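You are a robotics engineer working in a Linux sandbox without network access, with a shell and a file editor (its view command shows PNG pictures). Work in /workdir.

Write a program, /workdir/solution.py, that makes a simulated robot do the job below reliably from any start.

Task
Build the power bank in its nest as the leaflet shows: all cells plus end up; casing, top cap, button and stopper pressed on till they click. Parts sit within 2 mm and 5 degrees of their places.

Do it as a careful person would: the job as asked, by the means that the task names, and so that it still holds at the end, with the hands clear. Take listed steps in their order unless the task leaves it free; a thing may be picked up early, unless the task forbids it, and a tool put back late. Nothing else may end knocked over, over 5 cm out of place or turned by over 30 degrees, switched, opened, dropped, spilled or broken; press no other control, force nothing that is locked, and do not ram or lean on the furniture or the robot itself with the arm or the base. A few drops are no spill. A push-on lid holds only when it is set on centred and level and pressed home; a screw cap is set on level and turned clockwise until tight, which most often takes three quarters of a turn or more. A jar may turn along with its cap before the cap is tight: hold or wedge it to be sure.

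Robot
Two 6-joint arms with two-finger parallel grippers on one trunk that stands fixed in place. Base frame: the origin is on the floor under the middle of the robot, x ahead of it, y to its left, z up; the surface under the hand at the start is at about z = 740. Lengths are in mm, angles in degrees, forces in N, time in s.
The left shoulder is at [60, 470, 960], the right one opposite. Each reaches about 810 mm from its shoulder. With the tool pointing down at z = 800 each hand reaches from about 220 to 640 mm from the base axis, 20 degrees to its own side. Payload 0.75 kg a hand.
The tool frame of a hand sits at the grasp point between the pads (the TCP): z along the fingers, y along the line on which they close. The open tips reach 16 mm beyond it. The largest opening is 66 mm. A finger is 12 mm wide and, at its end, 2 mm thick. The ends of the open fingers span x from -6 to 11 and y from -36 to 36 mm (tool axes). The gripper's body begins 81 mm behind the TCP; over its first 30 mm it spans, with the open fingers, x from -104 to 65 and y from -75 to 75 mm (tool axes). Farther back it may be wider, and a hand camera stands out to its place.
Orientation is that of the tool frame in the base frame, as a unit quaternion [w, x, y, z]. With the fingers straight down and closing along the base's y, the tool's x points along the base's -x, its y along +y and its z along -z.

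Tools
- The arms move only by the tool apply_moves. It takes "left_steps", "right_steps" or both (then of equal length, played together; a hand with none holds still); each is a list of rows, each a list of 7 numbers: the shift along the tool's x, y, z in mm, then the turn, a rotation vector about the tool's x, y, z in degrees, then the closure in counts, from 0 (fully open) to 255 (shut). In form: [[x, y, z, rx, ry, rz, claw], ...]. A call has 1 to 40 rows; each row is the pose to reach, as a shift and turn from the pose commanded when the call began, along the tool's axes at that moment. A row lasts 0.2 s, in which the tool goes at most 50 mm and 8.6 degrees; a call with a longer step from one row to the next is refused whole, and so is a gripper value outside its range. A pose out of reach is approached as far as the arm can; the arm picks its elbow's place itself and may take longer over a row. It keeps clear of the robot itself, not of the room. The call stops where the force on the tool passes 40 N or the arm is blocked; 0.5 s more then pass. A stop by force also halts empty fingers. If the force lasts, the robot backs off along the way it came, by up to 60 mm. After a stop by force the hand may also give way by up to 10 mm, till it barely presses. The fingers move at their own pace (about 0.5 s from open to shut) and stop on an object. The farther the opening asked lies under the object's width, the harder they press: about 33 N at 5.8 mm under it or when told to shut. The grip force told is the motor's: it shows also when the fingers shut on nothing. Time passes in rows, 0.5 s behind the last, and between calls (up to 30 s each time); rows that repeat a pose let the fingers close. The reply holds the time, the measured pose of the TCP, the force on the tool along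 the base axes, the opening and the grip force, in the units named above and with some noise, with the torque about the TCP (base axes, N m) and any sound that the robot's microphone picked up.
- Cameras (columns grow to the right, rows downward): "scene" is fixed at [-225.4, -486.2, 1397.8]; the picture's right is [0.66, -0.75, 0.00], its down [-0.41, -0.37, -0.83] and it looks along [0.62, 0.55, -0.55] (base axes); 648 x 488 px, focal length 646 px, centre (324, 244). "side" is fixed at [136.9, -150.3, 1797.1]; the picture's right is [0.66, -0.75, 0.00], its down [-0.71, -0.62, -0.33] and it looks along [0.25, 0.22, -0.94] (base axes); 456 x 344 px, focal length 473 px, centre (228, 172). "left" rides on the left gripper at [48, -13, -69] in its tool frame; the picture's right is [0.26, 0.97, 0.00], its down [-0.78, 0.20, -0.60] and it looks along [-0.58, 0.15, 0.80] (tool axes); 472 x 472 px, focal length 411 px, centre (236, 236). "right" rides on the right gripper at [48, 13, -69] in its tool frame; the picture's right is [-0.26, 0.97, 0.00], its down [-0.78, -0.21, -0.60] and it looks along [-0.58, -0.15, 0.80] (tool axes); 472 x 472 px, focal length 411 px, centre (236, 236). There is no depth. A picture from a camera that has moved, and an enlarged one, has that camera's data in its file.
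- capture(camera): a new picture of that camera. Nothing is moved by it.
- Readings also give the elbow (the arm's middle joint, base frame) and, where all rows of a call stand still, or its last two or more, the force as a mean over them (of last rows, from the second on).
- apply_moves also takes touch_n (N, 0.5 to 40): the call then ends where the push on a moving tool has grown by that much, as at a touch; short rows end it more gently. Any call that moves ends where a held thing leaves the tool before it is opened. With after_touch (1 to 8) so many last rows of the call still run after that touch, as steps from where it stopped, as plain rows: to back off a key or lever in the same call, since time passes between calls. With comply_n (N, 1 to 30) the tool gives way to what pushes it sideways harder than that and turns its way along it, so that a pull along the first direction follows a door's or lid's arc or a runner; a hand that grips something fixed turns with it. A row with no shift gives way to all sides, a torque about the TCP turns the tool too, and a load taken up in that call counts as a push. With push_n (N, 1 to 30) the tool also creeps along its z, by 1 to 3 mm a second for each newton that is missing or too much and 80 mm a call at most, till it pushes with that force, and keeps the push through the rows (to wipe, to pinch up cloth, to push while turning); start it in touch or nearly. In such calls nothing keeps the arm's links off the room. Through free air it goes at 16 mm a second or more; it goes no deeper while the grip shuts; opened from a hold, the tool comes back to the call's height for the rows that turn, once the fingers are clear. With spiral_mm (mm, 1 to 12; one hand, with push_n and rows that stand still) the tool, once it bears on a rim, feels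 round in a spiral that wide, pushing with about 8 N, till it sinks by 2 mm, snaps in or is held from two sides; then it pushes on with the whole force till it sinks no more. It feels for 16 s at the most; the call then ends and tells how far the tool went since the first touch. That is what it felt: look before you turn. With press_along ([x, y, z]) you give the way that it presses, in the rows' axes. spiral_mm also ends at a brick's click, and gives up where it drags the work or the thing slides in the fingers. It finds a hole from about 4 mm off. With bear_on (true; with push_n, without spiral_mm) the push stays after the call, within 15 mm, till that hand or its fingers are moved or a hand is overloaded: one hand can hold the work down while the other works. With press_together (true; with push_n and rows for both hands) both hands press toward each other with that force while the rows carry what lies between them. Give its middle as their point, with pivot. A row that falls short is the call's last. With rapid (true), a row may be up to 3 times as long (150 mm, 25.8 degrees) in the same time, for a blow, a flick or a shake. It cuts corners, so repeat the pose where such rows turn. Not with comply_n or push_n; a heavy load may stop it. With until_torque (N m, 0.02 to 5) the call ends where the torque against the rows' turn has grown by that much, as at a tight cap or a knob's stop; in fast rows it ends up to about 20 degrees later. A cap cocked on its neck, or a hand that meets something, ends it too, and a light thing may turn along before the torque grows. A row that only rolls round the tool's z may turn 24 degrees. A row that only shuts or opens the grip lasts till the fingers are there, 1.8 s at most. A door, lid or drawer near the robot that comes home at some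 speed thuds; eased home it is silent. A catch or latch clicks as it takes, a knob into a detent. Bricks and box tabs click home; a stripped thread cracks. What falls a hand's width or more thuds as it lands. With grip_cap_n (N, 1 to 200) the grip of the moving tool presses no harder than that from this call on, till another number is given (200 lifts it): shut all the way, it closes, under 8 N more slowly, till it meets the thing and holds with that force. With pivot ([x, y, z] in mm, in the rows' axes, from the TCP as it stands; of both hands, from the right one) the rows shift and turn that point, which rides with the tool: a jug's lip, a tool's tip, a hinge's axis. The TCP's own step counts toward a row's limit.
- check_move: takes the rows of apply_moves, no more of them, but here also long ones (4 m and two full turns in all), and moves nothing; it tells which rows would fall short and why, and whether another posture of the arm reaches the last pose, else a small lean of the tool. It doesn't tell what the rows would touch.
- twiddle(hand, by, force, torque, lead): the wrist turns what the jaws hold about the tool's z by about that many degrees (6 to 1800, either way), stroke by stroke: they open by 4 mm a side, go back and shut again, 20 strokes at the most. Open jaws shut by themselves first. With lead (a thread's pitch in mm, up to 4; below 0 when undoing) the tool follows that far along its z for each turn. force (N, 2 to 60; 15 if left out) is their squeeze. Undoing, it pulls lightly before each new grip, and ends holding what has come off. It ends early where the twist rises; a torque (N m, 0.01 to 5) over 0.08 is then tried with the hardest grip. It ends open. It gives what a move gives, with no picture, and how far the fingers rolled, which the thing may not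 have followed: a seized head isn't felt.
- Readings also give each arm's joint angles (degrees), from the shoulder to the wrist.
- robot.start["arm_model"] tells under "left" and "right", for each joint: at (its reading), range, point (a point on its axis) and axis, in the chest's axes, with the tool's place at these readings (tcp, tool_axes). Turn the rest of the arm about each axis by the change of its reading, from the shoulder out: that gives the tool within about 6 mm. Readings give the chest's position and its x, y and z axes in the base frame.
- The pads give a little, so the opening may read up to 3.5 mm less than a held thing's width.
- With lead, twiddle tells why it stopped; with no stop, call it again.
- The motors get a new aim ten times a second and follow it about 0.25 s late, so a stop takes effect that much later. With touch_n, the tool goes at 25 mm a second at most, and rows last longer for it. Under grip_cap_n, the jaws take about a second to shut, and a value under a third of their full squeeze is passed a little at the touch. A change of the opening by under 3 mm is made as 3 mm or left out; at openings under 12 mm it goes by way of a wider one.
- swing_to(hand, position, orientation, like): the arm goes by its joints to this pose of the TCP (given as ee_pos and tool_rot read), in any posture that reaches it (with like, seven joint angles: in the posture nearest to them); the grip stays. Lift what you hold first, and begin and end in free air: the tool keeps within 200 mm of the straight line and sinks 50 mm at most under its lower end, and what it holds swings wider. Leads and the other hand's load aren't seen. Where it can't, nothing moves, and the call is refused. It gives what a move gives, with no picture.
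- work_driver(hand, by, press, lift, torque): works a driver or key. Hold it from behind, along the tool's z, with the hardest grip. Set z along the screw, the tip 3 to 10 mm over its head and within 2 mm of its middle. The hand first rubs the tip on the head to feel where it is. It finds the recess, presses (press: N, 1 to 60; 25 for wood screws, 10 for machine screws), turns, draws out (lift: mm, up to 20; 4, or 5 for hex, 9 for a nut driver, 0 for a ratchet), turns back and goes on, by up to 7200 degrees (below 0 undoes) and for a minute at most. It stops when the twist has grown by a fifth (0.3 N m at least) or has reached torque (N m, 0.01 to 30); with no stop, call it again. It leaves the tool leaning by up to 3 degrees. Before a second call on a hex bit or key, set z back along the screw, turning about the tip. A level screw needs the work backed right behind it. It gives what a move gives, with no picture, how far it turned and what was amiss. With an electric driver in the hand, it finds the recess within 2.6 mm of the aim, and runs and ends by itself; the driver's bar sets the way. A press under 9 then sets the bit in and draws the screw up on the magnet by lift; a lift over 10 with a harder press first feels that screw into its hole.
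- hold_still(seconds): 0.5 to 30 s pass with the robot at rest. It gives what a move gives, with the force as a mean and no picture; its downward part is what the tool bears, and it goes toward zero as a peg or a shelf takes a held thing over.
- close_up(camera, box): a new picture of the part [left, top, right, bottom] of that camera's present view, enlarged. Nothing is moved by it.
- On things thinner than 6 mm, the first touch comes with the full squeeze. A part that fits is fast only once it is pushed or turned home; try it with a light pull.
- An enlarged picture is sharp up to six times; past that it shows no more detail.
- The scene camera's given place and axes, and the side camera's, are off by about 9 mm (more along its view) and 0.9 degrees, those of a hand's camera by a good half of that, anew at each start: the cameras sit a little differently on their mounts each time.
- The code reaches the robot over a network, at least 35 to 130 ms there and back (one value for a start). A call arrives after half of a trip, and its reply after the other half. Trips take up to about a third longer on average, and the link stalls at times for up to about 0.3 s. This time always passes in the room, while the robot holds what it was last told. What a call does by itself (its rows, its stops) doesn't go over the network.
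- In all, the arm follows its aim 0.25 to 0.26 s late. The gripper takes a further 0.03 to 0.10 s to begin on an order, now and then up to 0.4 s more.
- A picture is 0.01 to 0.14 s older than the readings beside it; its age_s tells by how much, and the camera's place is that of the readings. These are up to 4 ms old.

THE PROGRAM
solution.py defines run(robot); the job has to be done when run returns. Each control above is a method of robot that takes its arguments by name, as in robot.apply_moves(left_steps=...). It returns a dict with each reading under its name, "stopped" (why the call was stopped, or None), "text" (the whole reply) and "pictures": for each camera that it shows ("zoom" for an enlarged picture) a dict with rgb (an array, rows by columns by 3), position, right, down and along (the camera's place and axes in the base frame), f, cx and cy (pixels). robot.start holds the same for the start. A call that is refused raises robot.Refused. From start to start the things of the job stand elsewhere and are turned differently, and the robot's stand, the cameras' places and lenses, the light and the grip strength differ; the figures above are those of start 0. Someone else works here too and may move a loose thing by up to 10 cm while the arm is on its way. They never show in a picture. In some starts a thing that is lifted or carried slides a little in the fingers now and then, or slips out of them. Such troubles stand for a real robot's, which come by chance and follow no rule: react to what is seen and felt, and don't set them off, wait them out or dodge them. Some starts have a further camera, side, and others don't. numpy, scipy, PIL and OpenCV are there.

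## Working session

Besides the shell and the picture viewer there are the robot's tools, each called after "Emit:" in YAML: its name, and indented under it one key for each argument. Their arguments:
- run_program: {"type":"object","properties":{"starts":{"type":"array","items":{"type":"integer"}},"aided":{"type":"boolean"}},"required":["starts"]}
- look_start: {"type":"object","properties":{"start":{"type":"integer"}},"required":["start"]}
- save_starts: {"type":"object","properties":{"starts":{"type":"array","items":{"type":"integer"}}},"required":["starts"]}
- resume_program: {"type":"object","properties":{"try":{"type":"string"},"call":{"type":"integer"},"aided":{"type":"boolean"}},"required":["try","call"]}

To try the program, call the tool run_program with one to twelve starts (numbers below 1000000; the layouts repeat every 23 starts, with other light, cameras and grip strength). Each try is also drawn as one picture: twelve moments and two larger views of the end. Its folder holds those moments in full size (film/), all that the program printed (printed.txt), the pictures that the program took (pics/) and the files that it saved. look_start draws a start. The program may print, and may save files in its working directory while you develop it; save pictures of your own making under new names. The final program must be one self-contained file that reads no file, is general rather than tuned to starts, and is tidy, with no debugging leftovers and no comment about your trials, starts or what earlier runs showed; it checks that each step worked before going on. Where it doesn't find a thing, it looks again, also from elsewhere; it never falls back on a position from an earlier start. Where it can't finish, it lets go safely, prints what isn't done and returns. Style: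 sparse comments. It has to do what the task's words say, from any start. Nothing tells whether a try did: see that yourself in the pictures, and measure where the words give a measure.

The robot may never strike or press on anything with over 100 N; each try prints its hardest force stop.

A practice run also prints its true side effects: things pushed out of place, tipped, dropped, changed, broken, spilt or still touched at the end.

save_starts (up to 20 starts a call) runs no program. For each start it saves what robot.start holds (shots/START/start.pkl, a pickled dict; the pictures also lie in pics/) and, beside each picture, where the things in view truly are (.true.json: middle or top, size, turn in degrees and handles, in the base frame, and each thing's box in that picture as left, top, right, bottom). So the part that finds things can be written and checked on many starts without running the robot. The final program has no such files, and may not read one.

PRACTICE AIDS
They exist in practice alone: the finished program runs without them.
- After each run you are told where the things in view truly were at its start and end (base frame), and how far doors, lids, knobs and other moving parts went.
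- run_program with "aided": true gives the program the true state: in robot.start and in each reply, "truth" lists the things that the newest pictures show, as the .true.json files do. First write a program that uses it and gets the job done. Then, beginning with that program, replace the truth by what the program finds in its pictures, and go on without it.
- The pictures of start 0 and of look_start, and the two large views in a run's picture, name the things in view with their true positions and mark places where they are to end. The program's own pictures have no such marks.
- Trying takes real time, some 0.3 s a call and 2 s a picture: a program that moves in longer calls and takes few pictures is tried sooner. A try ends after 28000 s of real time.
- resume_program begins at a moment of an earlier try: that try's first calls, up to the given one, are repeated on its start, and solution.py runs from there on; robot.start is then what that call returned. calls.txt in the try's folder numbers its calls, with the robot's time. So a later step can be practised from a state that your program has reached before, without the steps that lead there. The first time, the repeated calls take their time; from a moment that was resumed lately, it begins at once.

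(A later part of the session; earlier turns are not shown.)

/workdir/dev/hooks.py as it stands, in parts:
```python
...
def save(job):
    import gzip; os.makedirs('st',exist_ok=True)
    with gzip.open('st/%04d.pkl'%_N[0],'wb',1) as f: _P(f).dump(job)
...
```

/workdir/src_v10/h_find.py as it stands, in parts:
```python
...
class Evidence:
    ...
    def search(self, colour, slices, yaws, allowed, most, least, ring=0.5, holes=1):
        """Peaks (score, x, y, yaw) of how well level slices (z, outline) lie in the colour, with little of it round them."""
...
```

```bash
cd /workdir; sed -n 700,1030p src/l_work.py
```

```text
                q = q[np.argsort(np.abs(q - arm.joints(thing.T @ hold)).max(1))]
            if len(q):
                arm.opening = 66
                return self.travel(arm, q[0], room)
        self.travel(arm, arm.joints(T[0]), room)

    def fetch(self, leg):
        with shunning(leg.arm, leg.start @ leg.hold):
            self.pick(leg)

    def pick(self, leg):
        """Takes the thing up, unless a close look shows that the plan no longer holds."""
        arm, rig, thing = leg.arm, self.rig, leg.thing
        thing.T = leg.start
        self.look_over(arm, thing, leg.hold)
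        rig.anchor(arm)
        shots = [rig.shot(arm)]
        poses = [thing.T, thing.turned(HALF_TURN)][:1 + (thing.kind in ('board', 'top cap'))]
        cov = spread((2, 2, 0.3), 3) if thing.kind in SMALL else spread((2, 2, 1.2), (1, 1, 2))
        fit = max((self.locate(thing, shots, cov, T) for T in poses), key=lambda fit: fit.score)
        room = self.room([thing])
        floats = thing.kind not in PLATES and room.over(room.wide, fit.T, thing.mesh.skin) > 8
        if floats or fit.score < LEAST_SCORE / (1 + self.misses(thing)):
            self.lose(thing)
        change, thing.T = gap(fit.T, thing.T), fit.T
        if self.check_poles(thing, shots) or norm(change[:3]) > 5 or norm(change[3:]) > 8:
            return
        near = reachable(arm, backed(thing.T @ leg.hold, 24))
        if norm(gap(near, arm.tool())[3:]) < 10:
            rig.line(arm, near, 18, wait=1)
        else:
            self.travel(arm, arm.joints(near), room)
        shots.append(rig.shot(arm))
        again = self.refit(thing, shots[1:], spread(1, 1))
        if again.points > 60 and again.score < 0.4 * fit.score:
            self.lose(thing)
        thing.T = self.refit(thing, shots, spread(1, (0.5, 0.5, 1))).T
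        self.grasp(leg)

    def grasp(self, leg):
        """Closes the fingers on a thing that they stand just over; a thin plate on the bare table is scraped up."""
        arm, rig, thing = leg.arm, self.rig, leg.thing
        goal = thing.T @ leg.hold
        scraped = thing.kind in THIN and (is_upset(thing) or apply(leg.grasp.T, FINGER_ENDS)[:, 2].min() > 0)
        rig.grip(arm, leg.opening)
        rig.line(arm, backed(goal, 1), 6)
        points = opened(TIPS, leg.opening) if thing.kind in THIN else TIP[None]
        rig.steer(arm, goal, points, (1.5, 1.0, 0.6), 8, levelled(goal, 0)[:3, :3])
        if scraped:
            rig.land(arm, TIP)
        taken = inv(arm.tool()) @ thing.T
        for _ in range(5):
            rig.grip(arm, 0, scraped, grip_cap_n=GRIPS.get(thing.kind, HARD_GRIP))
            if arm.squeeze > 2.5 and arm.width < leg.grasp.width + 1.5:
                break
        if not holds(arm, leg.grasp):
            rig.grip(arm, leg.opening)
            self.withdraw(arm)
            arm.shunned.append(goal)
            self.lose(thing)
        self.loose.remove(thing)
        arm.load, arm.grasp, self.leg, thing.tried = thing, squared(taken, leg.grasp), leg, False

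    def sight_load(self, arm, shots):
        """Sees how the load sits in the fingers."""
        thing = arm.load
        thing.T = arm.tool() @ arm.grasp
        cov = spread((1, 0.6, 1), (2 if thing.kind in THIN else 0.7, 1.5, 0.8), arm.tool()[:3, :3])
        fit = self.locate(thing, shots, cov, arm.tool() @ squared(arm.grasp, self.leg.grasp))
        if thing.kind in SMALL and fit.score < 0.35:
            fit = max(fit, self.locate(thing, shots, spread(1.2, 6)), key=lambda fit: fit.score)
        if thing.kind == 'cell' and len(shots) > 1 and fit.score < 0.55:
            top = apply(fit.T, 60 * EZ)
            tilted = [pose(top, rot(tilt * arm.tool()[:3, 1])) @ pose(-top) @ fit.T for tilt in (-9, -4.5, 4.5, 9)]
            fit = max([fit] + [self.refit(thing, shots, cov, T) for T in tilted], key=lambda fit: fit.score)
        if fit.points > 60 and fit.score < 0.17:
            self.leg.failures += 2
            raise Trouble('the %s is not seen in the hand' % thing.kind)
        thing.T, arm.grasp = fit.T, inv(arm.tool()) @ fit.T

    def watch(self, worker, X):
        """Brings the other arm to where it sees the points X, best from the front; None if there is no such place."""
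        arm, room, front = self.other(worker), self.room(), bearing(self.nest.T[:3, 1])
        low = Room(self.heights(), np.where(norm(GRID_POINTS - X.mean(0)[:2]) < 62, TABLE, self.heights()))
        for share, leeway, slants in ((0.85, 60, (42, 64)), (0.6, 100, (25, 64)), (0.4, 180, (15, 70))):
            T = np.r_[orbit(arm, X.mean(0), (210, 320 + leeway), slants, (front - leeway, front + leeway), 12000), arm.tool()[None]]
            q = self.viewpoints(arm, T, X, low, share)
            q = q[between_arms(arm, q, worker) > 55]
            sight = X.mean(0) - (arm.tool(q) @ arm.lens())[:, :3, 3]
            rays, hand = unit(sight[:, None] + X - X.mean(0)), apply(worker.tool(), HAND_BALLS[4:, :3]) - X[:, None]
            hidden = (norm(np.cross(rays[:, :, None], hand)) < 0.8 * HAND_BALLS[4:, 3]).any(-1).mean(-1)
            cost = (2 * hidden + norm(sight) / 150 + (np.degrees(np.arcsin(unit(sight * (1, 1, 0)) @ self.nest.T[:3, 0])) / 35) ** 2
                    + ((angle(sight, -EZ) - 54) / 14) ** 2 + np.minimum(np.abs(q - arm.q).max(1), 40) / 60 + strain(q) / 3
                    + sum(np.maximum(25 - angle(sight, vain), 0) / 8 for vain in self.vain_sights))
            for best in q[np.argsort(cost)[:12]]:
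                if np.abs(best - arm.q).max() < 0.01:
                    return arm
                try:
                    path = self.rig.course(arm, best, room)
                except Trouble:
                    continue
                if between_arms(arm, path, worker).min() > 30:
                    arm.opening = 66
                    self.rig.follow({arm: path}, wait=1)
                    return arm

    def fingertip(self, path, axes, room):
        """The best way to take the shut fingertips along a path: its cost, the arm, the first tool pose and the point that touches."""
        turns, options = np.array(list(itertools.product(range(0, 360, 15), range(-55, 56, 5))), float), []
        R = about(2, bearing(axes[:, 0]) + turns[:, 0]) @ DOWN @ about(1, turns[:, 1])
        points = TIP + 4.5 * np.outer(np.clip(-R[:, 2, 0] / 0.08, -1, 1), EX)
        T = pose(np.array(path)[:, None] - (R @ points[..., None])[..., 0], R)
        for arm in self.arms:
            cost = rate_tool(arm, T, np.zeros(T.shape[:2]), room)[0].max(0) + (turns[:, 1] / 25) ** 2 + np.abs(R[:, :, 1] @ axes[:, 0])
            cost += np.nan_to_num(np.abs(arm.joints(T[0]) - arm.q).max(1)) / 100
            options.append((cost.min(), arm, T[0, cost.argmin()], points[cost.argmin()]))
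        return min(options, key=lambda option: option[0])

    def hover(self, arm, T):
        arm.opening = 66
        self.travel(arm, arm.joints(reachable(arm, shifted(T, 18 * EZ))))
        self.rig.anchor(arm)

    def poise(self, arm, T, point):
        """Shuts the fingers and brings a point on them just over where it is at the tool pose T."""
        rig, q = self.rig, arm.joints(T)
        over = arm.tool(q + SHOULDER * 4.8 / arm.motion(q, point[None])[0, 2, 1])
        rig.grip(arm, 0, grip_cap_n=HARD_GRIP)
        rig.line(arm, over, 5)
        rig.steer(arm, over, point[None], (0.7, 0.7, 1), 6)

    def rake(self, thing, leg):
        """Drags a part to a better place under a fingertip, unless the leg grips it well; tells whether it did."""
        low, high = np.sort(box_of(*thing.body())[:, 2])[[0, -1]] - TABLE
        if leg and (not leg.askew or thing.mesh.hi[0] < 45) or self.raked[thing.kind] > 2 or low > 10 or high > 45 or self.in_nest(thing):
            return False
        room = self.room([thing])
        drags = list(drags_of(thing, room))
        stations = [Station(twins_of(thing.kind, T), norm(end - start) / 80) for start, end, T in drags]
        if stations:
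            rate_stations(self.arms, thing.kind, (turning_grasps if is_upset(thing) else grasps_of)(thing.kind), stations, room)
        for k in np.argsort([station.cost.min() for station in stations])[:25]:
            start, end, moved = drags[k]
            cost, arm, T, point = self.fingertip([start, (start + end) / 2, end], thing.T[:3, :3], room)
            if np.isfinite(cost + stations[k].cost.min()):
                self.raked[thing.kind] += 1
                self.drag(arm, T, point, end - start)
                thing.T, thing.examined = moved, thing.kind not in SMALL
                return True
        return False

    def drag(self, arm, T, point, way):
        self.hover(arm, T)
        self.poise(arm, T, point)
        self.rig.land(arm, point)
        self.rig.dip(arm, point, 3.5)
        self.stale = True
        self.rig.line(arm, shifted(arm.tool(), way - 3.5 * EZ), 4, free=False)
        self.rig.line(arm, shifted(arm.tool(), 25 * EZ), 6, free=False)

    def set_upright(self, thing):
        """Tips a long part over if it lies on its side; one that lies upside down is stood on end so that it topples."""
        heights, kind = self.heights([thing]), thing.kind
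        if thing.T[2, 2] > -0.5:
            way = -18 * unit(thing.T[:3, 2] * (1, 1, 0))
            start = np.r_[thing.middle()[:2], box_of(*thing.body())[:, 2].max()] + way / 9
            cost, arm, T, point = self.fingertip([start, start + way], thing.T[:3, :3], Room(heights))
            if np.isfinite(cost):
                self.drag(arm, T, point, way)
                return self.loose.remove(thing)
        else:
            flat = [station.ways[0][0] for station in stations_at(kind, self.spots(heights, 58, thing.middle()[:2], most=12), heights)]
            ends = [Station([sloped(kind, T @ pose((36 * end, 0, 0)), (0, 72 * end, 0)) for end in (-1, 1) for T in twins_of(kind, P)],
                            max(380 - P[0, 3], 0) / 40) for P in flat]
            start, grasps = Station(twins_of(kind, thing.T), skews=ASKEW), turning_grasps(kind)
            rate_stations(self.arms, kind, grasps, [start, *ends], Room(heights))
            cost, legs = min((cheapest_route(start, [], end) for end in ends), key=lambda route: route[0], default=(0, []))
            if legs:
                return self.fetch(Leg(thing, self.arms, grasps, legs, cost))
        if not self.rake(thing, None):
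            self.lose(thing)

    def withdraw(self, arm):
        """Backs an empty hand out the way it came."""
        self.rig.line(arm, reachable(arm, backed(arm.tool(), 40)), 10, free=False)

    def rise(self, arm):
        """Lifts the hand and its load straight up till they are clear of everything under them."""
        room = self.room()
        need = np.clip(22 - room.over(room.tight, arm.tool(), hand_points(arm)), 0, 110)
        if need > 8:
            self.rig.line(arm, shifted(arm.tool(), max(need, 25) * EZ), 8, free=False)

    def let_go(self, arm, opening, push_on=False):
        """Opens the fingers, with or without a push, and backs away; the load is a loose thing again."""
        thing = arm.load
        thing.T = arm.tool() @ arm.grasp
        if not push_on:
            self.rig.grip(arm, arm.opening)
        arm.load = None
        self.loose.append(thing)
        self.rig.grip(arm, opening, push_on)
        self.withdraw(arm)

    def put_down(self, leg):
        """Sets the load on the table, to be taken again later or in another way."""
        arm, rig, thing = leg.arm, self.rig, leg.thing
        self.travel(arm, arm.joints(reachable(arm, shifted(leg.end, 25 * EZ) @ inv(arm.grasp))))
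        self.sight_load(arm, [rig.shot(arm)])
        rig.line(arm, shifted(leg.end, 4 * EZ) @ inv(arm.grasp), 8)
        rig.line(arm, shifted(leg.end, -1.5 * EZ) @ inv(arm.grasp), 2.5, free=False)
        self.let_go(arm, leg.release)
        thing.T = pose((*thing.T[:2, 3], leg.end[2, 3]), leg.end[:3, :3])
        thing.examined, thing.can_wait = thing.kind not in SMALL, True
        self.stale |= is_upset(thing)

    def abandon(self, arm):
        """Opens the hand just over a free spot, or else just over what is under it, whatever it may still hold."""
        heights, T = self.heights(), arm.tool()
        room, points = Room(heights), hand_points(arm)
        drop = apply(T, points)[:, 2].min() - T[2, 3]
        spots = self.spots(heights, 40, (T[:2, 3] + (350, 150 * arm.side)) / 2, most=16)
        lows = [pose(spot + (4 - drop) * EZ, about(2, yaw) @ T[:3, :3]) for yaw in (0, 30, -30, 70, -70) for spot in spots]
        for low in [low for low in lows if np.isfinite(strain(arm.joints(low))) and room.over(room.wide, low, points) > 2][:3]:
            with contextlib.suppress(Trouble):
                self.steady()
                self.travel(arm, arm.joints(reachable(arm, shifted(low, 25 * EZ))))
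                break
        with contextlib.suppress(Trouble):
            self.rig.line(arm, shifted(arm.tool(), (4 - room.over(room.tight, arm.tool(), points)) * EZ), 6, free=False)
        self.drop(arm)
        self.rig.grip(arm, min(arm.width + 20, 66))
        self.rise(arm)

    def drop(self, arm):
        """Notes that the load has left the hand and may lie any way up."""
        self.fallen.add(arm.load.kind)
        arm.load, self.stale = None, True

    def deliver(self, leg):
        """Takes the load to its seat or to the table; plans anew if it has slid in the fingers or did not go in."""
        arm, thing = leg.arm, leg.thing
        leg.failures += 1
        if arm.width > 0.25 and leg.failures < 6:
            self.rise(arm)
        if arm.width < 0.25:
            return self.drop(arm)
        if not holds(arm, leg.grasp) or leg.failures > 4:
            return self.abandon(arm)
        self.sight_load(arm, [self.rig.shot(arm)])
        slide = gap(inv(arm.grasp), leg.grasp.T)
        if leg.failures > 1 or self.stale or norm(slide[:3]) > (2 if thing.kind in SMALL else 4) or norm(slide[3:]) > 6:
            due = thing.kind == self.steps_left()[0].kind and not any(map(self.in_nest, self.loose))
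            twisted = angle(arm.grasp[:3, :3] @ leg.grasp.T[:3, 1], EY) > 14 and not KINDS[thing.kind].is_round
            anew = self.route(thing, aside=not due or twisted or self.stale or leg.failures > 2, held=leg)
            if not anew:
                return self.abandon(arm)
            anew.failures, self.leg, leg = leg.failures, anew, anew
        with shunning(arm, leg.end @ inv(arm.grasp)):
            if leg.last:
                Fitting(self, self.steps_left()[0], leg).run()
            else:
                self.put_down(leg)

    def at_seat(self, thing):
        """Whether the part whose turn it is lies in or on its seat already."""
        step = self.steps_left()[0]
        if thing.kind != step.kind or thing.kind == 'casing' or thing.tried:
            return False
        off = min((gap(thing.T, T) for T in twins_of(thing.kind, self.seat(step))), key=lambda off: norm(off[3:]))
        return norm(off[:2]) < 3 and off[2] < step.gates[-1].height + 2 and norm(off[3:]) < 14

    def steady(self):
        """Gets an arm that was stopped into free air, where its commanded pose can be set again."""
        for arm in self.arms:
            if not arm.aim_known:
                self.rise(arm)
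                self.rig.anchor(arm)

    def advance(self):
        self.steady()
        unknown = [thing for thing in self.loose if not thing.examined]
        if any(arm.load for arm in self.arms):
            self.deliver(self.leg)
        elif self.stale:
            self.survey()
            self.stale = False
        elif unknown:
            self.examine(unknown[0])
        elif thing := next(filter(self.at_seat, self.loose), None):
            Seating(self, self.steps_left()[0], thing).run()
        elif thing := next(filter(is_upset, self.loose), None):
            self.set_upright(thing)
        elif leg := self.choose():
            self.fetch(leg)

    def build(self):
        setbacks = 0
        while self.steps_left() and self.rig.time < PATIENCE:
            try:
                self.advance()
            except Exception as trouble:
                print('Setback at %.0f s: %s' % (self.rig.time, trouble))
                self.stale |= type(trouble) is not Trouble
                setbacks += 1
                if setbacks > 30:
                    raise

    def finish(self):
        """Lets go of anything held and takes both hands clear."""
        for arm in sorted(self.arms, key=lambda arm: (not arm.load, -arm.tool()[2, 3])) * 2:
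            with contextlib.suppress(Trouble):
                self.steady()
                if arm.load:
                    self.abandon(arm)
                self.park(arm, self.room())


def run(robot):
    job = Builder(robot)
    for stage in (job.build, job.finish):
        try:
            stage()
        except Exception as trouble:
            print('Gave up:', trouble)
    for step in job.steps_left():
        print('Not done: the %s is not built in' % step.kind)
```

```bash
cd /workdir; head -3 runs/040_start223/calls.txt; wc -l runs/040_start223/calls.txt; ls runs/040_start223/pics | wc -l; ls runs/040_start223/pics | tail -5; ls runs/040_start223/film; awk 'NR%25==0' runs/040_start223/calls.txt | cut -c1-150 | head -70
```

```text
1 0.8 s swing_to
2 1.6 s swing_to
3 4.2 s apply_moves
1223 runs/040_start223/calls.txt
852
996_right.png
998_left.json
998_left.png
999_right.json
999_right.png
00_0s.png
01_61s.png
02_120s.png
03_207s.png
04_323s.png
05_449s.png
06_706s.png
07_926s.png
08_1142s.png
09_1416s.png
10_1656s.png
11_2021s.png
25 34.2 s apply_moves
50 113.6 s apply_moves
75 160.0 s apply_moves
100 210.6 s apply_moves
125 237.0 s apply_moves
150 262.6 s apply_moves
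175 290.2 s swing_to
200 326.2 s apply_moves
225 360.8 s apply_moves
250 394.8 s apply_moves
275 428.8 s apply_moves
300 458.5 s capture
325 487.7 s swing_to
350 520.2 s apply_moves
375 554.2 s apply_moves
400 589.6 s apply_moves
425 623.7 s capture
450 666.1 s capture
475 697.2 s apply_moves
500 732.5 s apply_moves
525 770.3 s apply_moves
550 801.0 s apply_moves
575 840.2 s capture
600 889.2 s apply_moves
625 940.6 s apply_moves
650 968.1 s apply_moves
675 998.3 s apply_moves
700 1032.2 s capture
725 1062.8 s apply_moves
750 1104.6 s apply_moves
775 1131.8 s close_up
800 1178.9 s apply_moves
825 1217.8 s capture
850 1249.1 s apply_moves
875 1306.1 s close_up
900 1344.5 s apply_moves
925 1374.7 s apply_moves
950 1405.5 s apply_moves
975 1464.8 s capture
1000 1511.5 s capture
1025 1581.5 s apply_moves
1050 1631.9 s apply_moves
1075 1658.5 s apply_moves
1100 1729.4 s apply_moves
1125 1758.5 s capture
1150 1853.1 s close_up
1175 1896.9 s apply_moves
1200 1931.5 s capture
```

```bash
cd /workdir; awk '$1>=530 && $1<=785 && ($4=="capture"||$4=="close_up"||$4=="swing_to")' runs/040_start223/calls.txt | tr '\n' ';'; echo; ls runs/040_start223/pics/*.png | sed 's/.*\///' | awk -F_ '$1>=530 && $1<=785' | sort -n | tr '\n' ' '
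cat > dev/mont.py <<'E'
import sys,glob,re,os
from PIL import Image,ImageDraw
d,lo,hi,out=sys.argv[1],int(sys.argv[2]),int(sys.argv[3]),sys.argv[4]
size=int(sys.argv[5]) if len(sys.argv)>5 else 300
filt=sys.argv[6] if len(sys.argv)>6 else ''
T={int(l.split()[0]):l.split()[1] for l in open(d+'/calls.txt')}
fs=sorted(((int(os.path.basename(f).split('_')[0]),f) for f in glob.glob(d+'/pics/*.png') if re.search(filt,f)))
fs=[(n,f) for n,f in fs if lo<=n<=hi]
cols=max(1,1800//size); rows=(len(fs)+cols-1)//cols
M=Image.new('RGB',(cols*size,rows*size))
for k,(n,f) in enumerate(fs):
    im=Image.open(f).convert('RGB'); im.thumbnail((size,size)) if max(im.size)>size else None
    if max(im.size)<size: im=im.resize((im.size[0]*size//max(im.size),im.size[1]*size//max(im.size)))
    ImageDraw.Draw(im).text((3,3),os.path.basename(f)[:-4]+' '+T.get(n,''),fill=(255,255,0))
    M.paste(im,((k%cols)*size,(k//cols)*size))
M.save(out); print(len(fs))
E
python3 dev/mont.py runs/040_start223 600 785 tmp/m223.png 300
```

```text
536 781.9 s close_up;539 789.4 s close_up;542 794.4 s capture;543 794.5 s capture;545 796.5 s capture;546 796.5 s capture;548 798.8 s capture;549 798.9 s capture;551 801.1 s capture;552 801.2 s capture;554 803.2 s capture;555 803.3 s capture;557 805.3 s capture;558 805.4 s capture;560 816.3 s close_up;562 823.8 s swing_to;563 823.8 s capture;565 826.7 s capture;573 834.6 s capture;575 840.2 s capture;583 860.4 s swing_to;584 860.5 s capture;586 864.5 s capture;592 870.5 s capture;595 883.0 s capture;603 902.9 s swing_to;604 903.1 s capture;606 907.3 s capture;612 913.4 s capture;615 922.9 s capture;623 938.5 s swing_to;624 938.6 s capture;626 941.4 s swing_to;627 941.4 s capture;629 943.1 s capture;634 949.2 s capture;636 952.3 s swing_to;637 952.4 s capture;641 959.7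 s capture;642 959.8 s close_up;646 964.0 s capture;647 964.0 s close_up;655 972.5 s capture;656 972.5 s close_up;665 980.1 s capture;666 980.2 s close_up;677 1000.9 s capture;678 1001.0 s close_up;680 1003.8 s capture;681 1003.9 s close_up;683 1006.2 s capture;684 1006.2 s close_up;694 1027.1 s capture;695 1027.1 s close_up;697 1030.0 s capture;698 1030.0 s close_up;700 1032.2 s capture;701 1032.2 s close_up;714 1051.6 s capture;715 1051.6 s close_up;717 1054.5 s capture;718 1054.5 s close_up;720 1057.1 s capture;721 1057.1 s close_up;733 1079.6 s capture;734 1079.7 s close_up;736 1082.7 s capture;737 1082.8 s close_up;739 1085.2 s capture;740 1085.2 s close_up;748 1101.4 s capture;749 1101.5 s close_up;751 1104.7 s capture;752 1104.7 s close_up;754 1106.9 s capture;755 1107.0 s close_up;771 1128.9 s capture;772 1128.9 s close_up;774 1131.8 s capture;775 1131.8 s close_up;777 1134.3 s capture;778 1134.4 s close_up;781 1141.7 s capture;784 1153.2 s capture;
530_right.png 539_right.png 542_right.png 546_right.png 547_zoom.png 551_right.png 552_zoom.png 559_right.png 560_zoom.png 564_left.png 566_left.png 581_zoom.png 585_zoom.png 588_left.png 589_right.png 591_left.png 592_right.png 594_left.png 595_right.png 597_left.png 598_right.png 600_left.png 601_right.png 603_left.png 604_right.png 606_zoom.png 609_left.png 611_left.png 620_left.png 622_left.png 631_left.png 633_left.png 639_left.png 643_left.png 652_left.png 654_left.png 660_left.png 663_left.png 673_right.png 676_right.png 678_right.png 683_right.png 686_right.png 690_right.png 691_zoom.png 695_right.png 696_zoom.png 704_right.png 705_zoom.png 715_right.png 716_zoom.png 727_right.png 728_zoom.png 730_right.png 731_zoom.png 733_right.png 734_zoom.png 745_right.png 746_zoom.png 748_right.png 749_zoom.png 751_right.png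 752_zoom.png 765_right.png 766_zoom.png 768_right.png 769_zoom.png 771_right.png 772_zoom.png 784_right.png 785_zoom.png 50
```

View /workdir/tmp/m223.png

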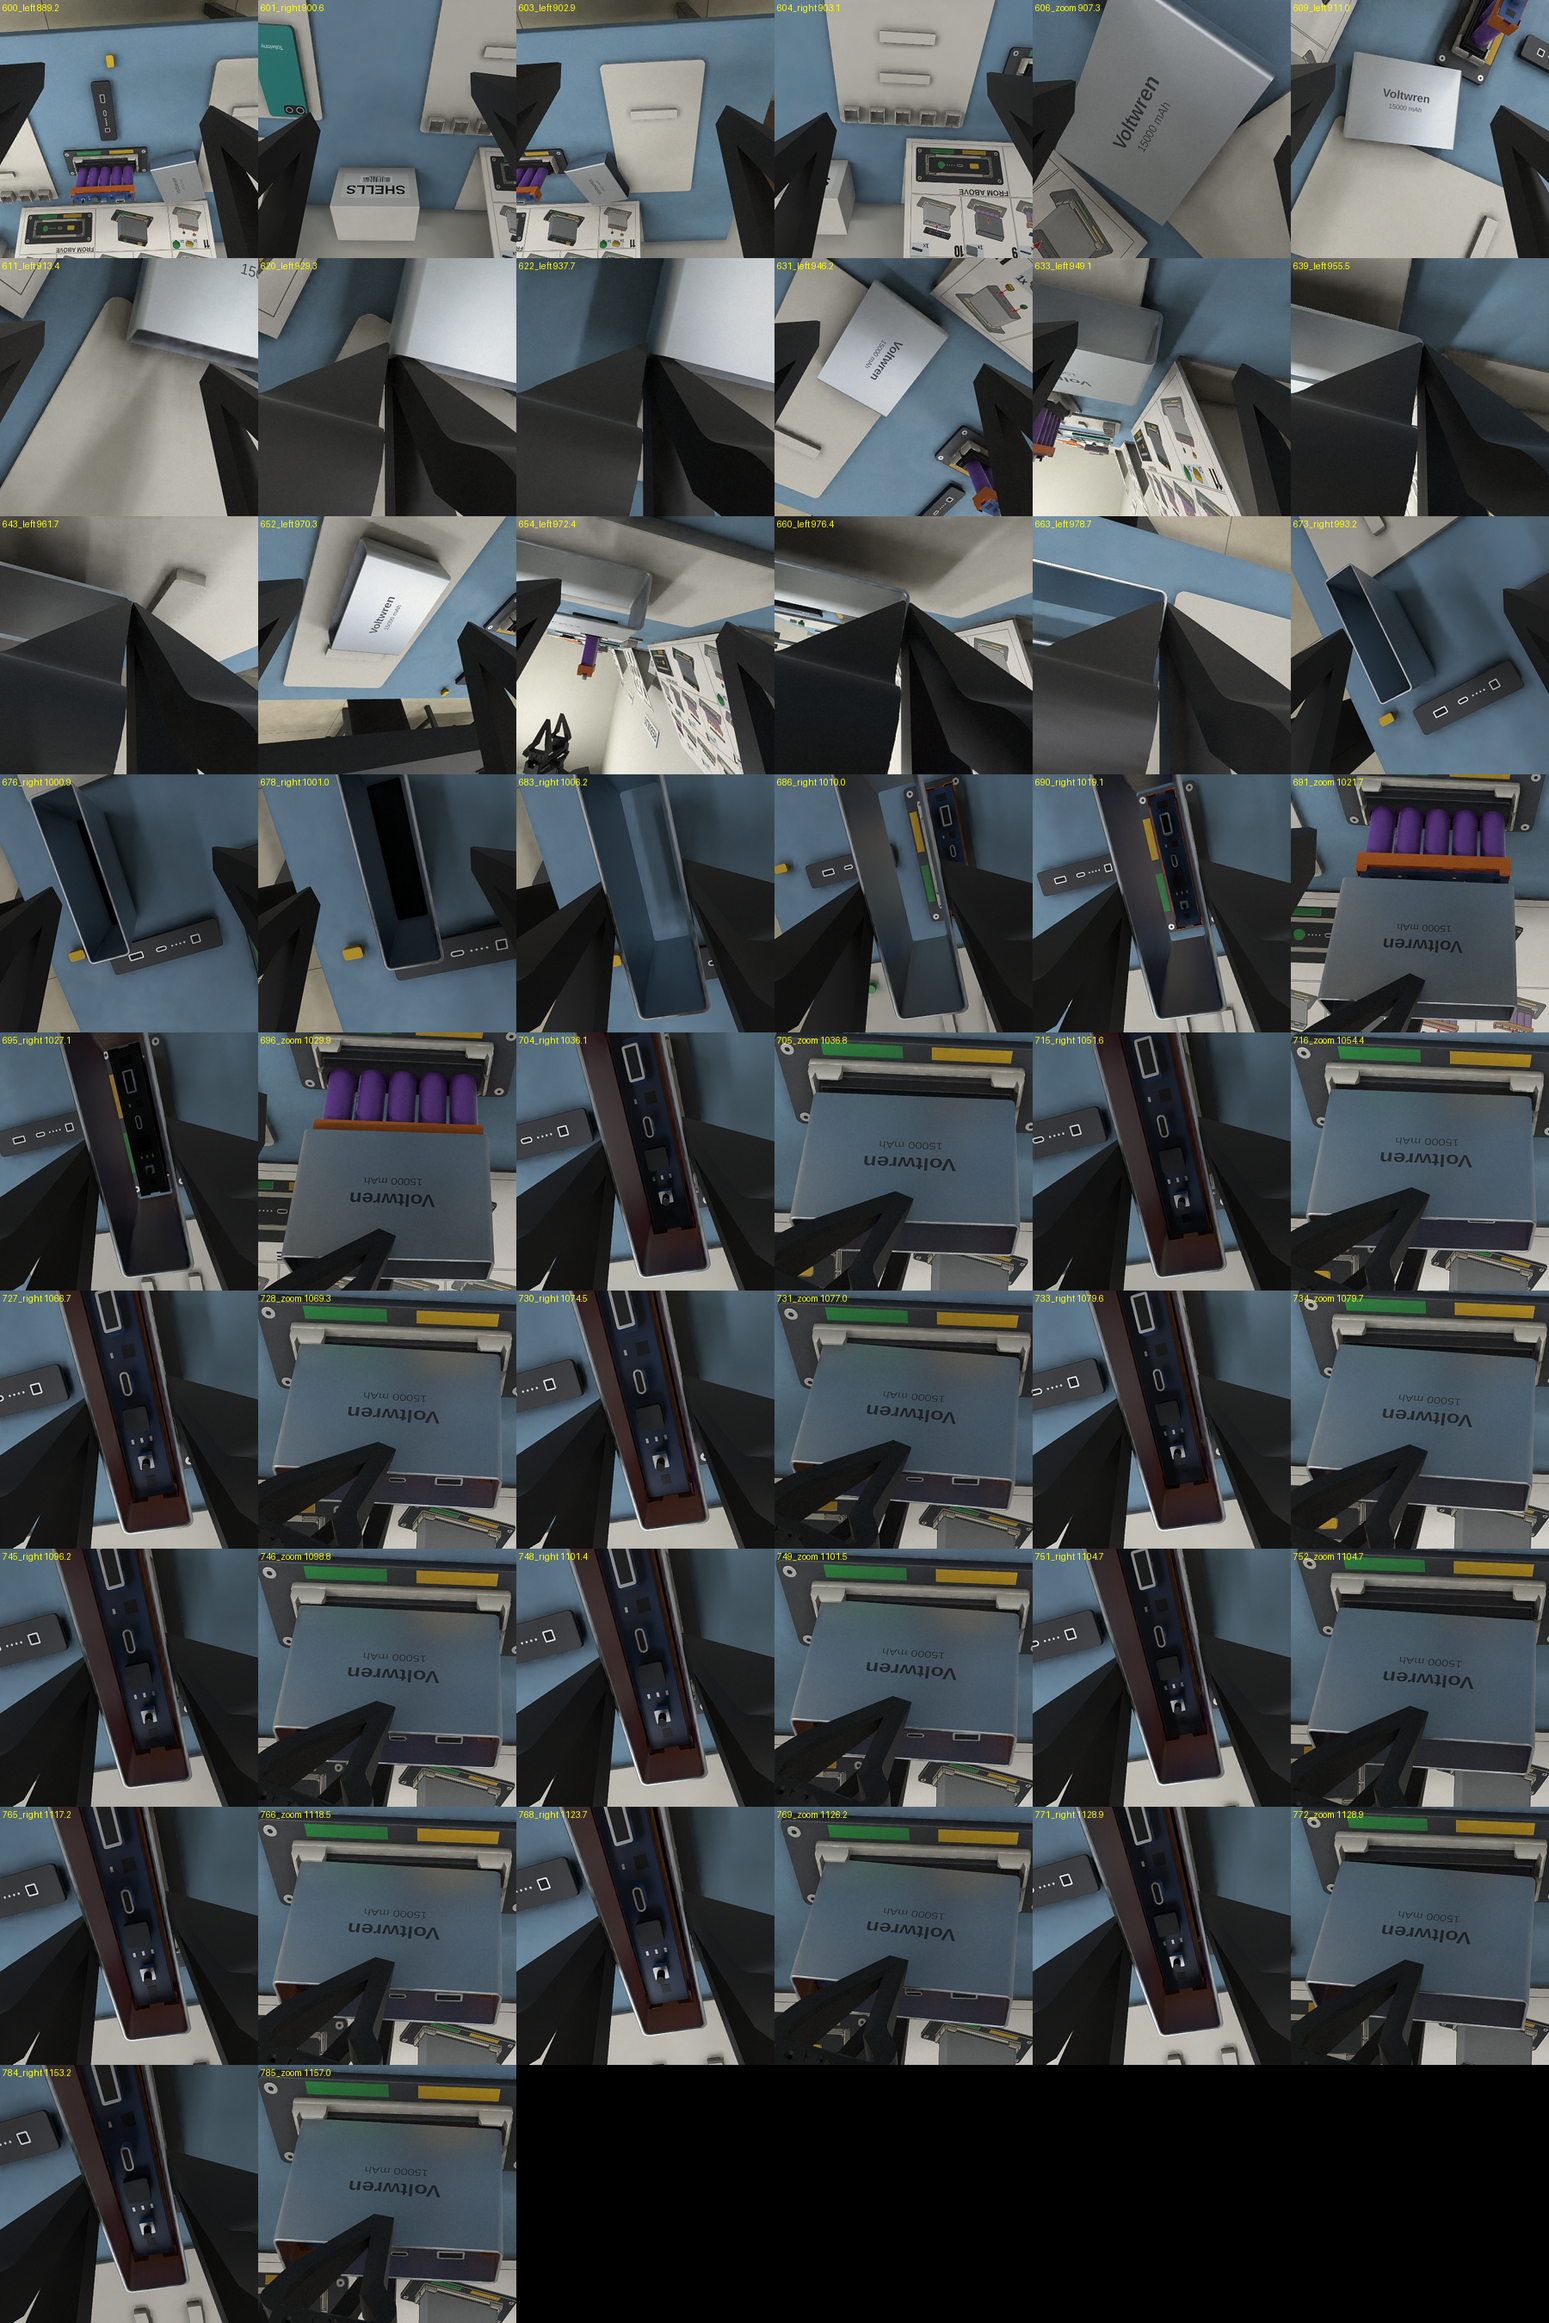

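```bash
cd /workdir; python3 dev/mont.py runs/040_start223 765 830 tmp/m223b.png 450; awk '$1>=755 && $1<=786' runs/040_start223/calls.txt | tr '\n' ';'; cat src/j_rig.py
```

```text
24
755 1107.0 s close_up;756 1109.3 s apply_moves;757 1110.2 s apply_moves;758 1111.0 s apply_moves;759 1111.9 s apply_moves;760 1112.7 s apply_moves;761 1113.5 s apply_moves;762 1114.3 s apply_moves;763 1115.0 s apply_moves;764 1115.8 s apply_moves;765 1117.2 s apply_moves;766 1118.5 s apply_moves;767 1121.1 s apply_moves;768 1123.7 s apply_moves;769 1126.2 s apply_moves;770 1128.8 s apply_moves;771 1128.9 s capture;772 1128.9 s close_up;773 1131.7 s apply_moves;774 1131.8 s capture;775 1131.8 s close_up;776 1134.3 s apply_moves;777 1134.3 s capture;778 1134.4 s close_up;779 1138.6 s apply_moves;780 1141.6 s apply_moves;781 1141.7 s capture;782 1148.4 s apply_moves;783 1153.1 s apply_moves;784 1153.2 s capture;785 1157.0 s apply_moves;786 1158.1 s apply_moves;

# ---------------------------------------------------------------- moving the arms

def between(A, B, pace):
    """Poses along the straight line from A to B, at most pace mm apart."""
    d = gap(B, A)
    share = np.linspace(0, 1, int(max(norm(d[:3]), 6 * norm(d[3:])) / pace) + 2)[1:, None]
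    return pose(A[:3, 3] + share * d[:3], rot(share * d[3:]) @ A[:3, :3])


def reachable(arm, T):
    """T, drawn toward the shoulder as far as the arm needs."""
    wrist = T[..., :3, 3] - HAND * T[..., :3, 2] - arm.stand()[:3, 3]
    level = wrist * (1, 1, 0)
    most = np.sqrt((REACH + 4) ** 2 - wrist[..., 2] ** 2)
    return shifted(T, -unit(level) * np.maximum(norm(level) - most, 0)[..., None])


def hand_points(arm):
    """Points on the hand and on its load, in the tool frame."""
    points = [opened(FINGER_ENDS[::3], max(arm.width, arm.opening)), opened(FINGER_ROOTS, arm.width), HAND_BODY]
    if arm.load:
        points.append(apply(arm.grasp, box_points(*zip(arm.load.mesh.lo, arm.load.mesh.hi), 15)))
    return np.concatenate(points)


def across(arm, q0, q1, points):
    """Joint angles row by row from q0 to q1; a load is kept from dipping on the way, and goes slowly if only pinched."""
    path = subdivided(q0, [q1], 26 if arm.load and arm.width < 3 else 42)
    if not arm.load:
        return path
    T = arm.tool(np.r_[[q0], path])
    low = apply(T, points)[..., 2].min(1)
    lifted = arm.joints(reachable(arm, shifted(T, np.outer(np.maximum(np.linspace(low[0], low[-1], len(low)) - low, 0), EZ))))[1:]
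    return lifted if np.all((np.abs(lifted - path) < 25) & (lifted > LOWER_LIMIT) & (lifted < UPPER_LIMIT)) else path


def ways_along(q0, path):
    """The way each joint goes in each row of a path; one that hardly moves rests, one that pauses keeps its way."""
    steps = np.diff(np.r_[[q0], path], axis=0)
    ways = np.sign(steps) * (np.abs(steps) > 0.004) * (np.abs(steps).sum(0) > 0.07)
    for k in range(1, len(ways)):
        ways[k] = np.where(ways[k], ways[k], ways[k - 1])
    return ways


# How far a move typically misses: as a whole, and joint by joint.
TOOL_JITTER, JOINT_JITTER = spread(0.52, 0.13), np.diag([0.03, 0.1, 0.08, 0.04, 0.05, 0.04]) ** 2
JOINT_SETS = np.array(list(itertools.product((0, 1), repeat=6))[1:])


class Rig:
    def __init__(self, robot):
        self.robot = robot
        self.arms = [Arm(name, robot.start) for name in ('left', 'right')]
        self.clicks, self.time = 0, 0.0

    def take(self, reply):
        self.clicks += reply['text'].count('snap') - reply['text'].count('pop')
        self.time = reply.get('time', self.time)
        for arm in self.arms:
            arm.read(reply)
        return reply

    def anchor(self, arm):
        """Rows count from the commanded pose, which drifts and is unknown after a stop; a swing in free air sets it."""
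        aim = arm.lead(arm.q, 0)
        T = chain(arm.shoulder, aim)[0]
        try:
            self.take(self.robot.swing_to(hand=arm.name, position=T[:3, 3].tolist(), like=arm.angles,
                                          orientation=np.roll(Rotation.from_matrix(T[:3, :3]).as_quat(), 1).tolist()))
            arm.aim, arm.aim_known = aim, True
        except self.robot.Refused:
            pass

    def send(self, aims, **options):
        """Plays joint aims, given row by row for one or both arms."""
        if not all(np.isfinite(rows).all() for rows in aims.values()):
            raise Trouble('out of reach')
        aims = {arm: within_limits(arm.aim, rows) for arm, rows in aims.items()}
        count = max(map(len, aims.values()))
        for first in range(0, count, 40):
            part = {arm: rows[np.minimum(np.arange(first, min(first + 40, count)), len(rows) - 1)] for arm, rows in aims.items()}
            steps = {arm.name + '_steps': arm.rows(rows).tolist() for arm, rows in part.items()}
            try:
                reply = self.take(self.robot.apply_moves(**steps, **options))
            except self.robot.Refused as refusal:
                raise Trouble('a move was refused: %s' % refusal) from None
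            stopped = reply['stopped'] or 'out of reach' in reply['text'] and 'out of reach'
            for arm, rows in part.items():
                arm.aim = arm.q if stopped else rows[-1]
                arm.aim_known &= not stopped
            if stopped:
                raise Trouble('the arm was stopped: %s' % stopped)

    def follow(self, paths, wait=0, free=True):
        """Takes the arms along joint paths, after taking up their slack; in free air this also teaches how large that is."""
        if not all(np.isfinite(path).all() for path in paths.values()):
            raise Trouble('out of reach')
        aims, sure = {}, {}
        for arm, path in paths.items():
            ways = ways_along(arm.q, path)
            sure[arm] = ways[-1] * (np.abs(path[-1] - np.r_[[arm.q], path][max(len(path) - 2, 0)]) > 0.4)
            aims[arm] = np.r_[[arm.lead(arm.q, 0.8 * ways[0])], arm.lead(path, ways)[[*range(len(path)), *[-1] * wait]]]
        self.send(aims)
        for arm in paths:
            if free and arm.aim_known:
                arm.learn(sure[arm])

    def line(self, arm, T, pace=12, wait=0, free=True):
        self.follow({arm: arm.joints(reachable(arm, between(arm.tool(), T, pace)))}, wait, free)

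    def grip(self, arm, opening, push_on=False, **options):
        arm.opening = np.clip(opening, 0, 66)
        self.send({arm: (arm.aim if push_on else arm.lead(arm.q, 0))[None]}, **options)

    def shot(self, arm, X=None):
        """A picture by the arm's camera, enlarged to show the points X if they are given."""
        if X is None:
            return Shot(self.take(self.robot.capture(camera=arm.name))['pictures'][arm.name], arm)
        u = arm.camera.pixels(apply(inv(arm.tool() @ arm.lens()), X))
        side = int(np.clip(np.ptp(u, axis=0).max() + 20, 90, arm.camera.size.min()))
        corner = np.clip((u.min(0) + u.max(0) - side) / 2, 0, arm.camera.size - side).astype(int)
        reply = self.take(self.robot.close_up(camera=arm.name, box=[*corner.tolist(), *(corner + side).tolist()]))
        return Shot(reply['pictures']['zoom'], arm)

    def steer(self, arm, goal, points, tolerance, tries, axes=np.eye(3)):
        """Corrects the tool till the points it carries are that near, along the axes, to where they would be at the goal.

        Tells how far off they stay, in tolerances.
        """
        tolerance, extra = np.broadcast_to(tolerance, points.shape), np.zeros((2, 6))
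        for attempt in range(tries + 1):
            off = ((apply(goal, points) - apply(arm.tool(), points)) @ axes / tolerance).ravel()
            if attempt == tries or np.abs(off).max() < 1 + attempt / tries / 2:
                return np.abs(off).max()
            J = (axes.T @ arm.motion(arm.q, points) / tolerance[..., None]).reshape(-1, 6)
            T, pivots, hinges = chain(np.zeros(3), arm.q)
            inverse = np.linalg.pinv(twists(pivots, hinges, T[:3, 3]))
            # Every joint that moves adds its jitter, so only those are used that are worth it.
            some = J * JOINT_SETS[:, None]
            steps = np.linalg.solve(np.swapaxes(some, 1, 2) @ some + np.eye(6), (off @ some)[..., None])[..., 0]
            jitter = np.sum(some @ (inverse @ TOOL_JITTER @ inverse.T + JOINT_JITTER) * some, (1, 2))
            step, before = steps[np.argmin(np.sum((off - steps @ J.T) ** 2, 1) + jitter)], arm.q
            way = np.sign(step)
            ways = np.array([way < 0, way > 0])
            self.send({arm: (arm.lead(before + step, way) + (extra * ways).sum(0))[None]})
            # A joint that stuck or missed is aimed that much farther or nearer when it next goes the same way.
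            stuck = (arm.q - before) * way < 0.3 * np.abs(step)
            extra += ways * np.where(stuck, 0.08 * way, 0.4 * np.clip(before + step - arm.q, -0.5, 0.5))

    def dip(self, arm, point, depth):
        """Lowers a point that the tool carries by the shoulder alone, which the other joints' jitter does not disturb."""
        turn = -depth / arm.motion(arm.q, point[None])[0, 2, 1]
        self.follow({arm: arm.q + np.linspace(0, turn, int(abs(depth) / 2.5) + 2)[1:, None] * SHOULDER}, free=False)

    def land(self, arm, point):
        """Lowers a point that is nearly there till it rests lightly on what is under it."""
        for _ in range(4):
            before = apply(arm.tool(), point)[2]
            self.dip(arm, point, 2.4)
            if before - apply(arm.tool(), point)[2] < 1.2:
                return

    def bear(self, arm, T, point, force):
        """Makes a point on the tool push straight down with that force."""
        self.send({arm: np.linspace(arm.aim, arm.pushing(T, point, -force * EZ), 4)[[1, 2, 3, 3]]})

    def push(self, arm, T, point, forces):
        self.send({arm: arm.pushing(T, point, forces)})

    def rub(self, arm, T, point, force, sideways):
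        """Bears down on a point and pushes it sideways, once all round."""
        forces = np.roll(circle(2 * sideways, -force, n=8), int(2 * sideways), 0)
        self.push(arm, T, point, np.r_[forces, forces[:1], [-force * EZ]])

    def course(self, arm, goal, room):
        """Joint angles row by row to the goal: up, across and down, as low as the room allows."""
        ends = [arm.tool(), arm.tool(goal)]
        points, ways = hand_points(arm), []
        for T, q in zip(ends, (arm.q, goal)):
            inward = unit((arm.shoulder - T[:3, 3]) * (1, 1, 0))
            ways.append([(0, q[None])])
            for rise, back in itertools.product((20, 40, 70, 110, 160, 220), (0, 50, 130)):
                up = shifted(T, min(rise, 40) * EZ)
                steps = np.r_[between(T, up, 20), between(up, shifted(T, rise * EZ + back * inward), 35)[int(rise <= 40 and not back):]]
                steps = arm.joints(reachable(arm, steps))
                if np.all((steps > LOWER_LIMIT) & (steps < UPPER_LIMIT)):
                    ways[-1].append((rise + back, np.r_[[q], steps]))
        best = -np.inf, None
        for (_, out), (_, home) in sorted(itertools.product(*ways), key=lambda pair: pair[0][0] + pair[1][0]):
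            path = np.r_[out, across(arm, out[-1], home[-1], points), home[::-1][1:]]
            T = arm.tool(np.linspace(path[:-1], path[1:], 4, axis=1)[:, :3].reshape(-1, 6))
            T = np.r_[T, ends[1:]]
            gone = np.r_[0, np.cumsum(norm(np.diff(T[:, :3, 3], axis=0)))]
            clear = room.over(room.wide, T, points)
            spare = (clear - np.minimum(32, np.minimum(clear[0] + 0.7 * gone, clear[-1] + 0.7 * (gone[-1] - gone)))).min()
            if spare > best[0]:
                best = spare, path[1:]
            if spare > -2:
                break
        if best[0] < -22:
            raise Trouble('no way for the arm')
        return best[1]
```

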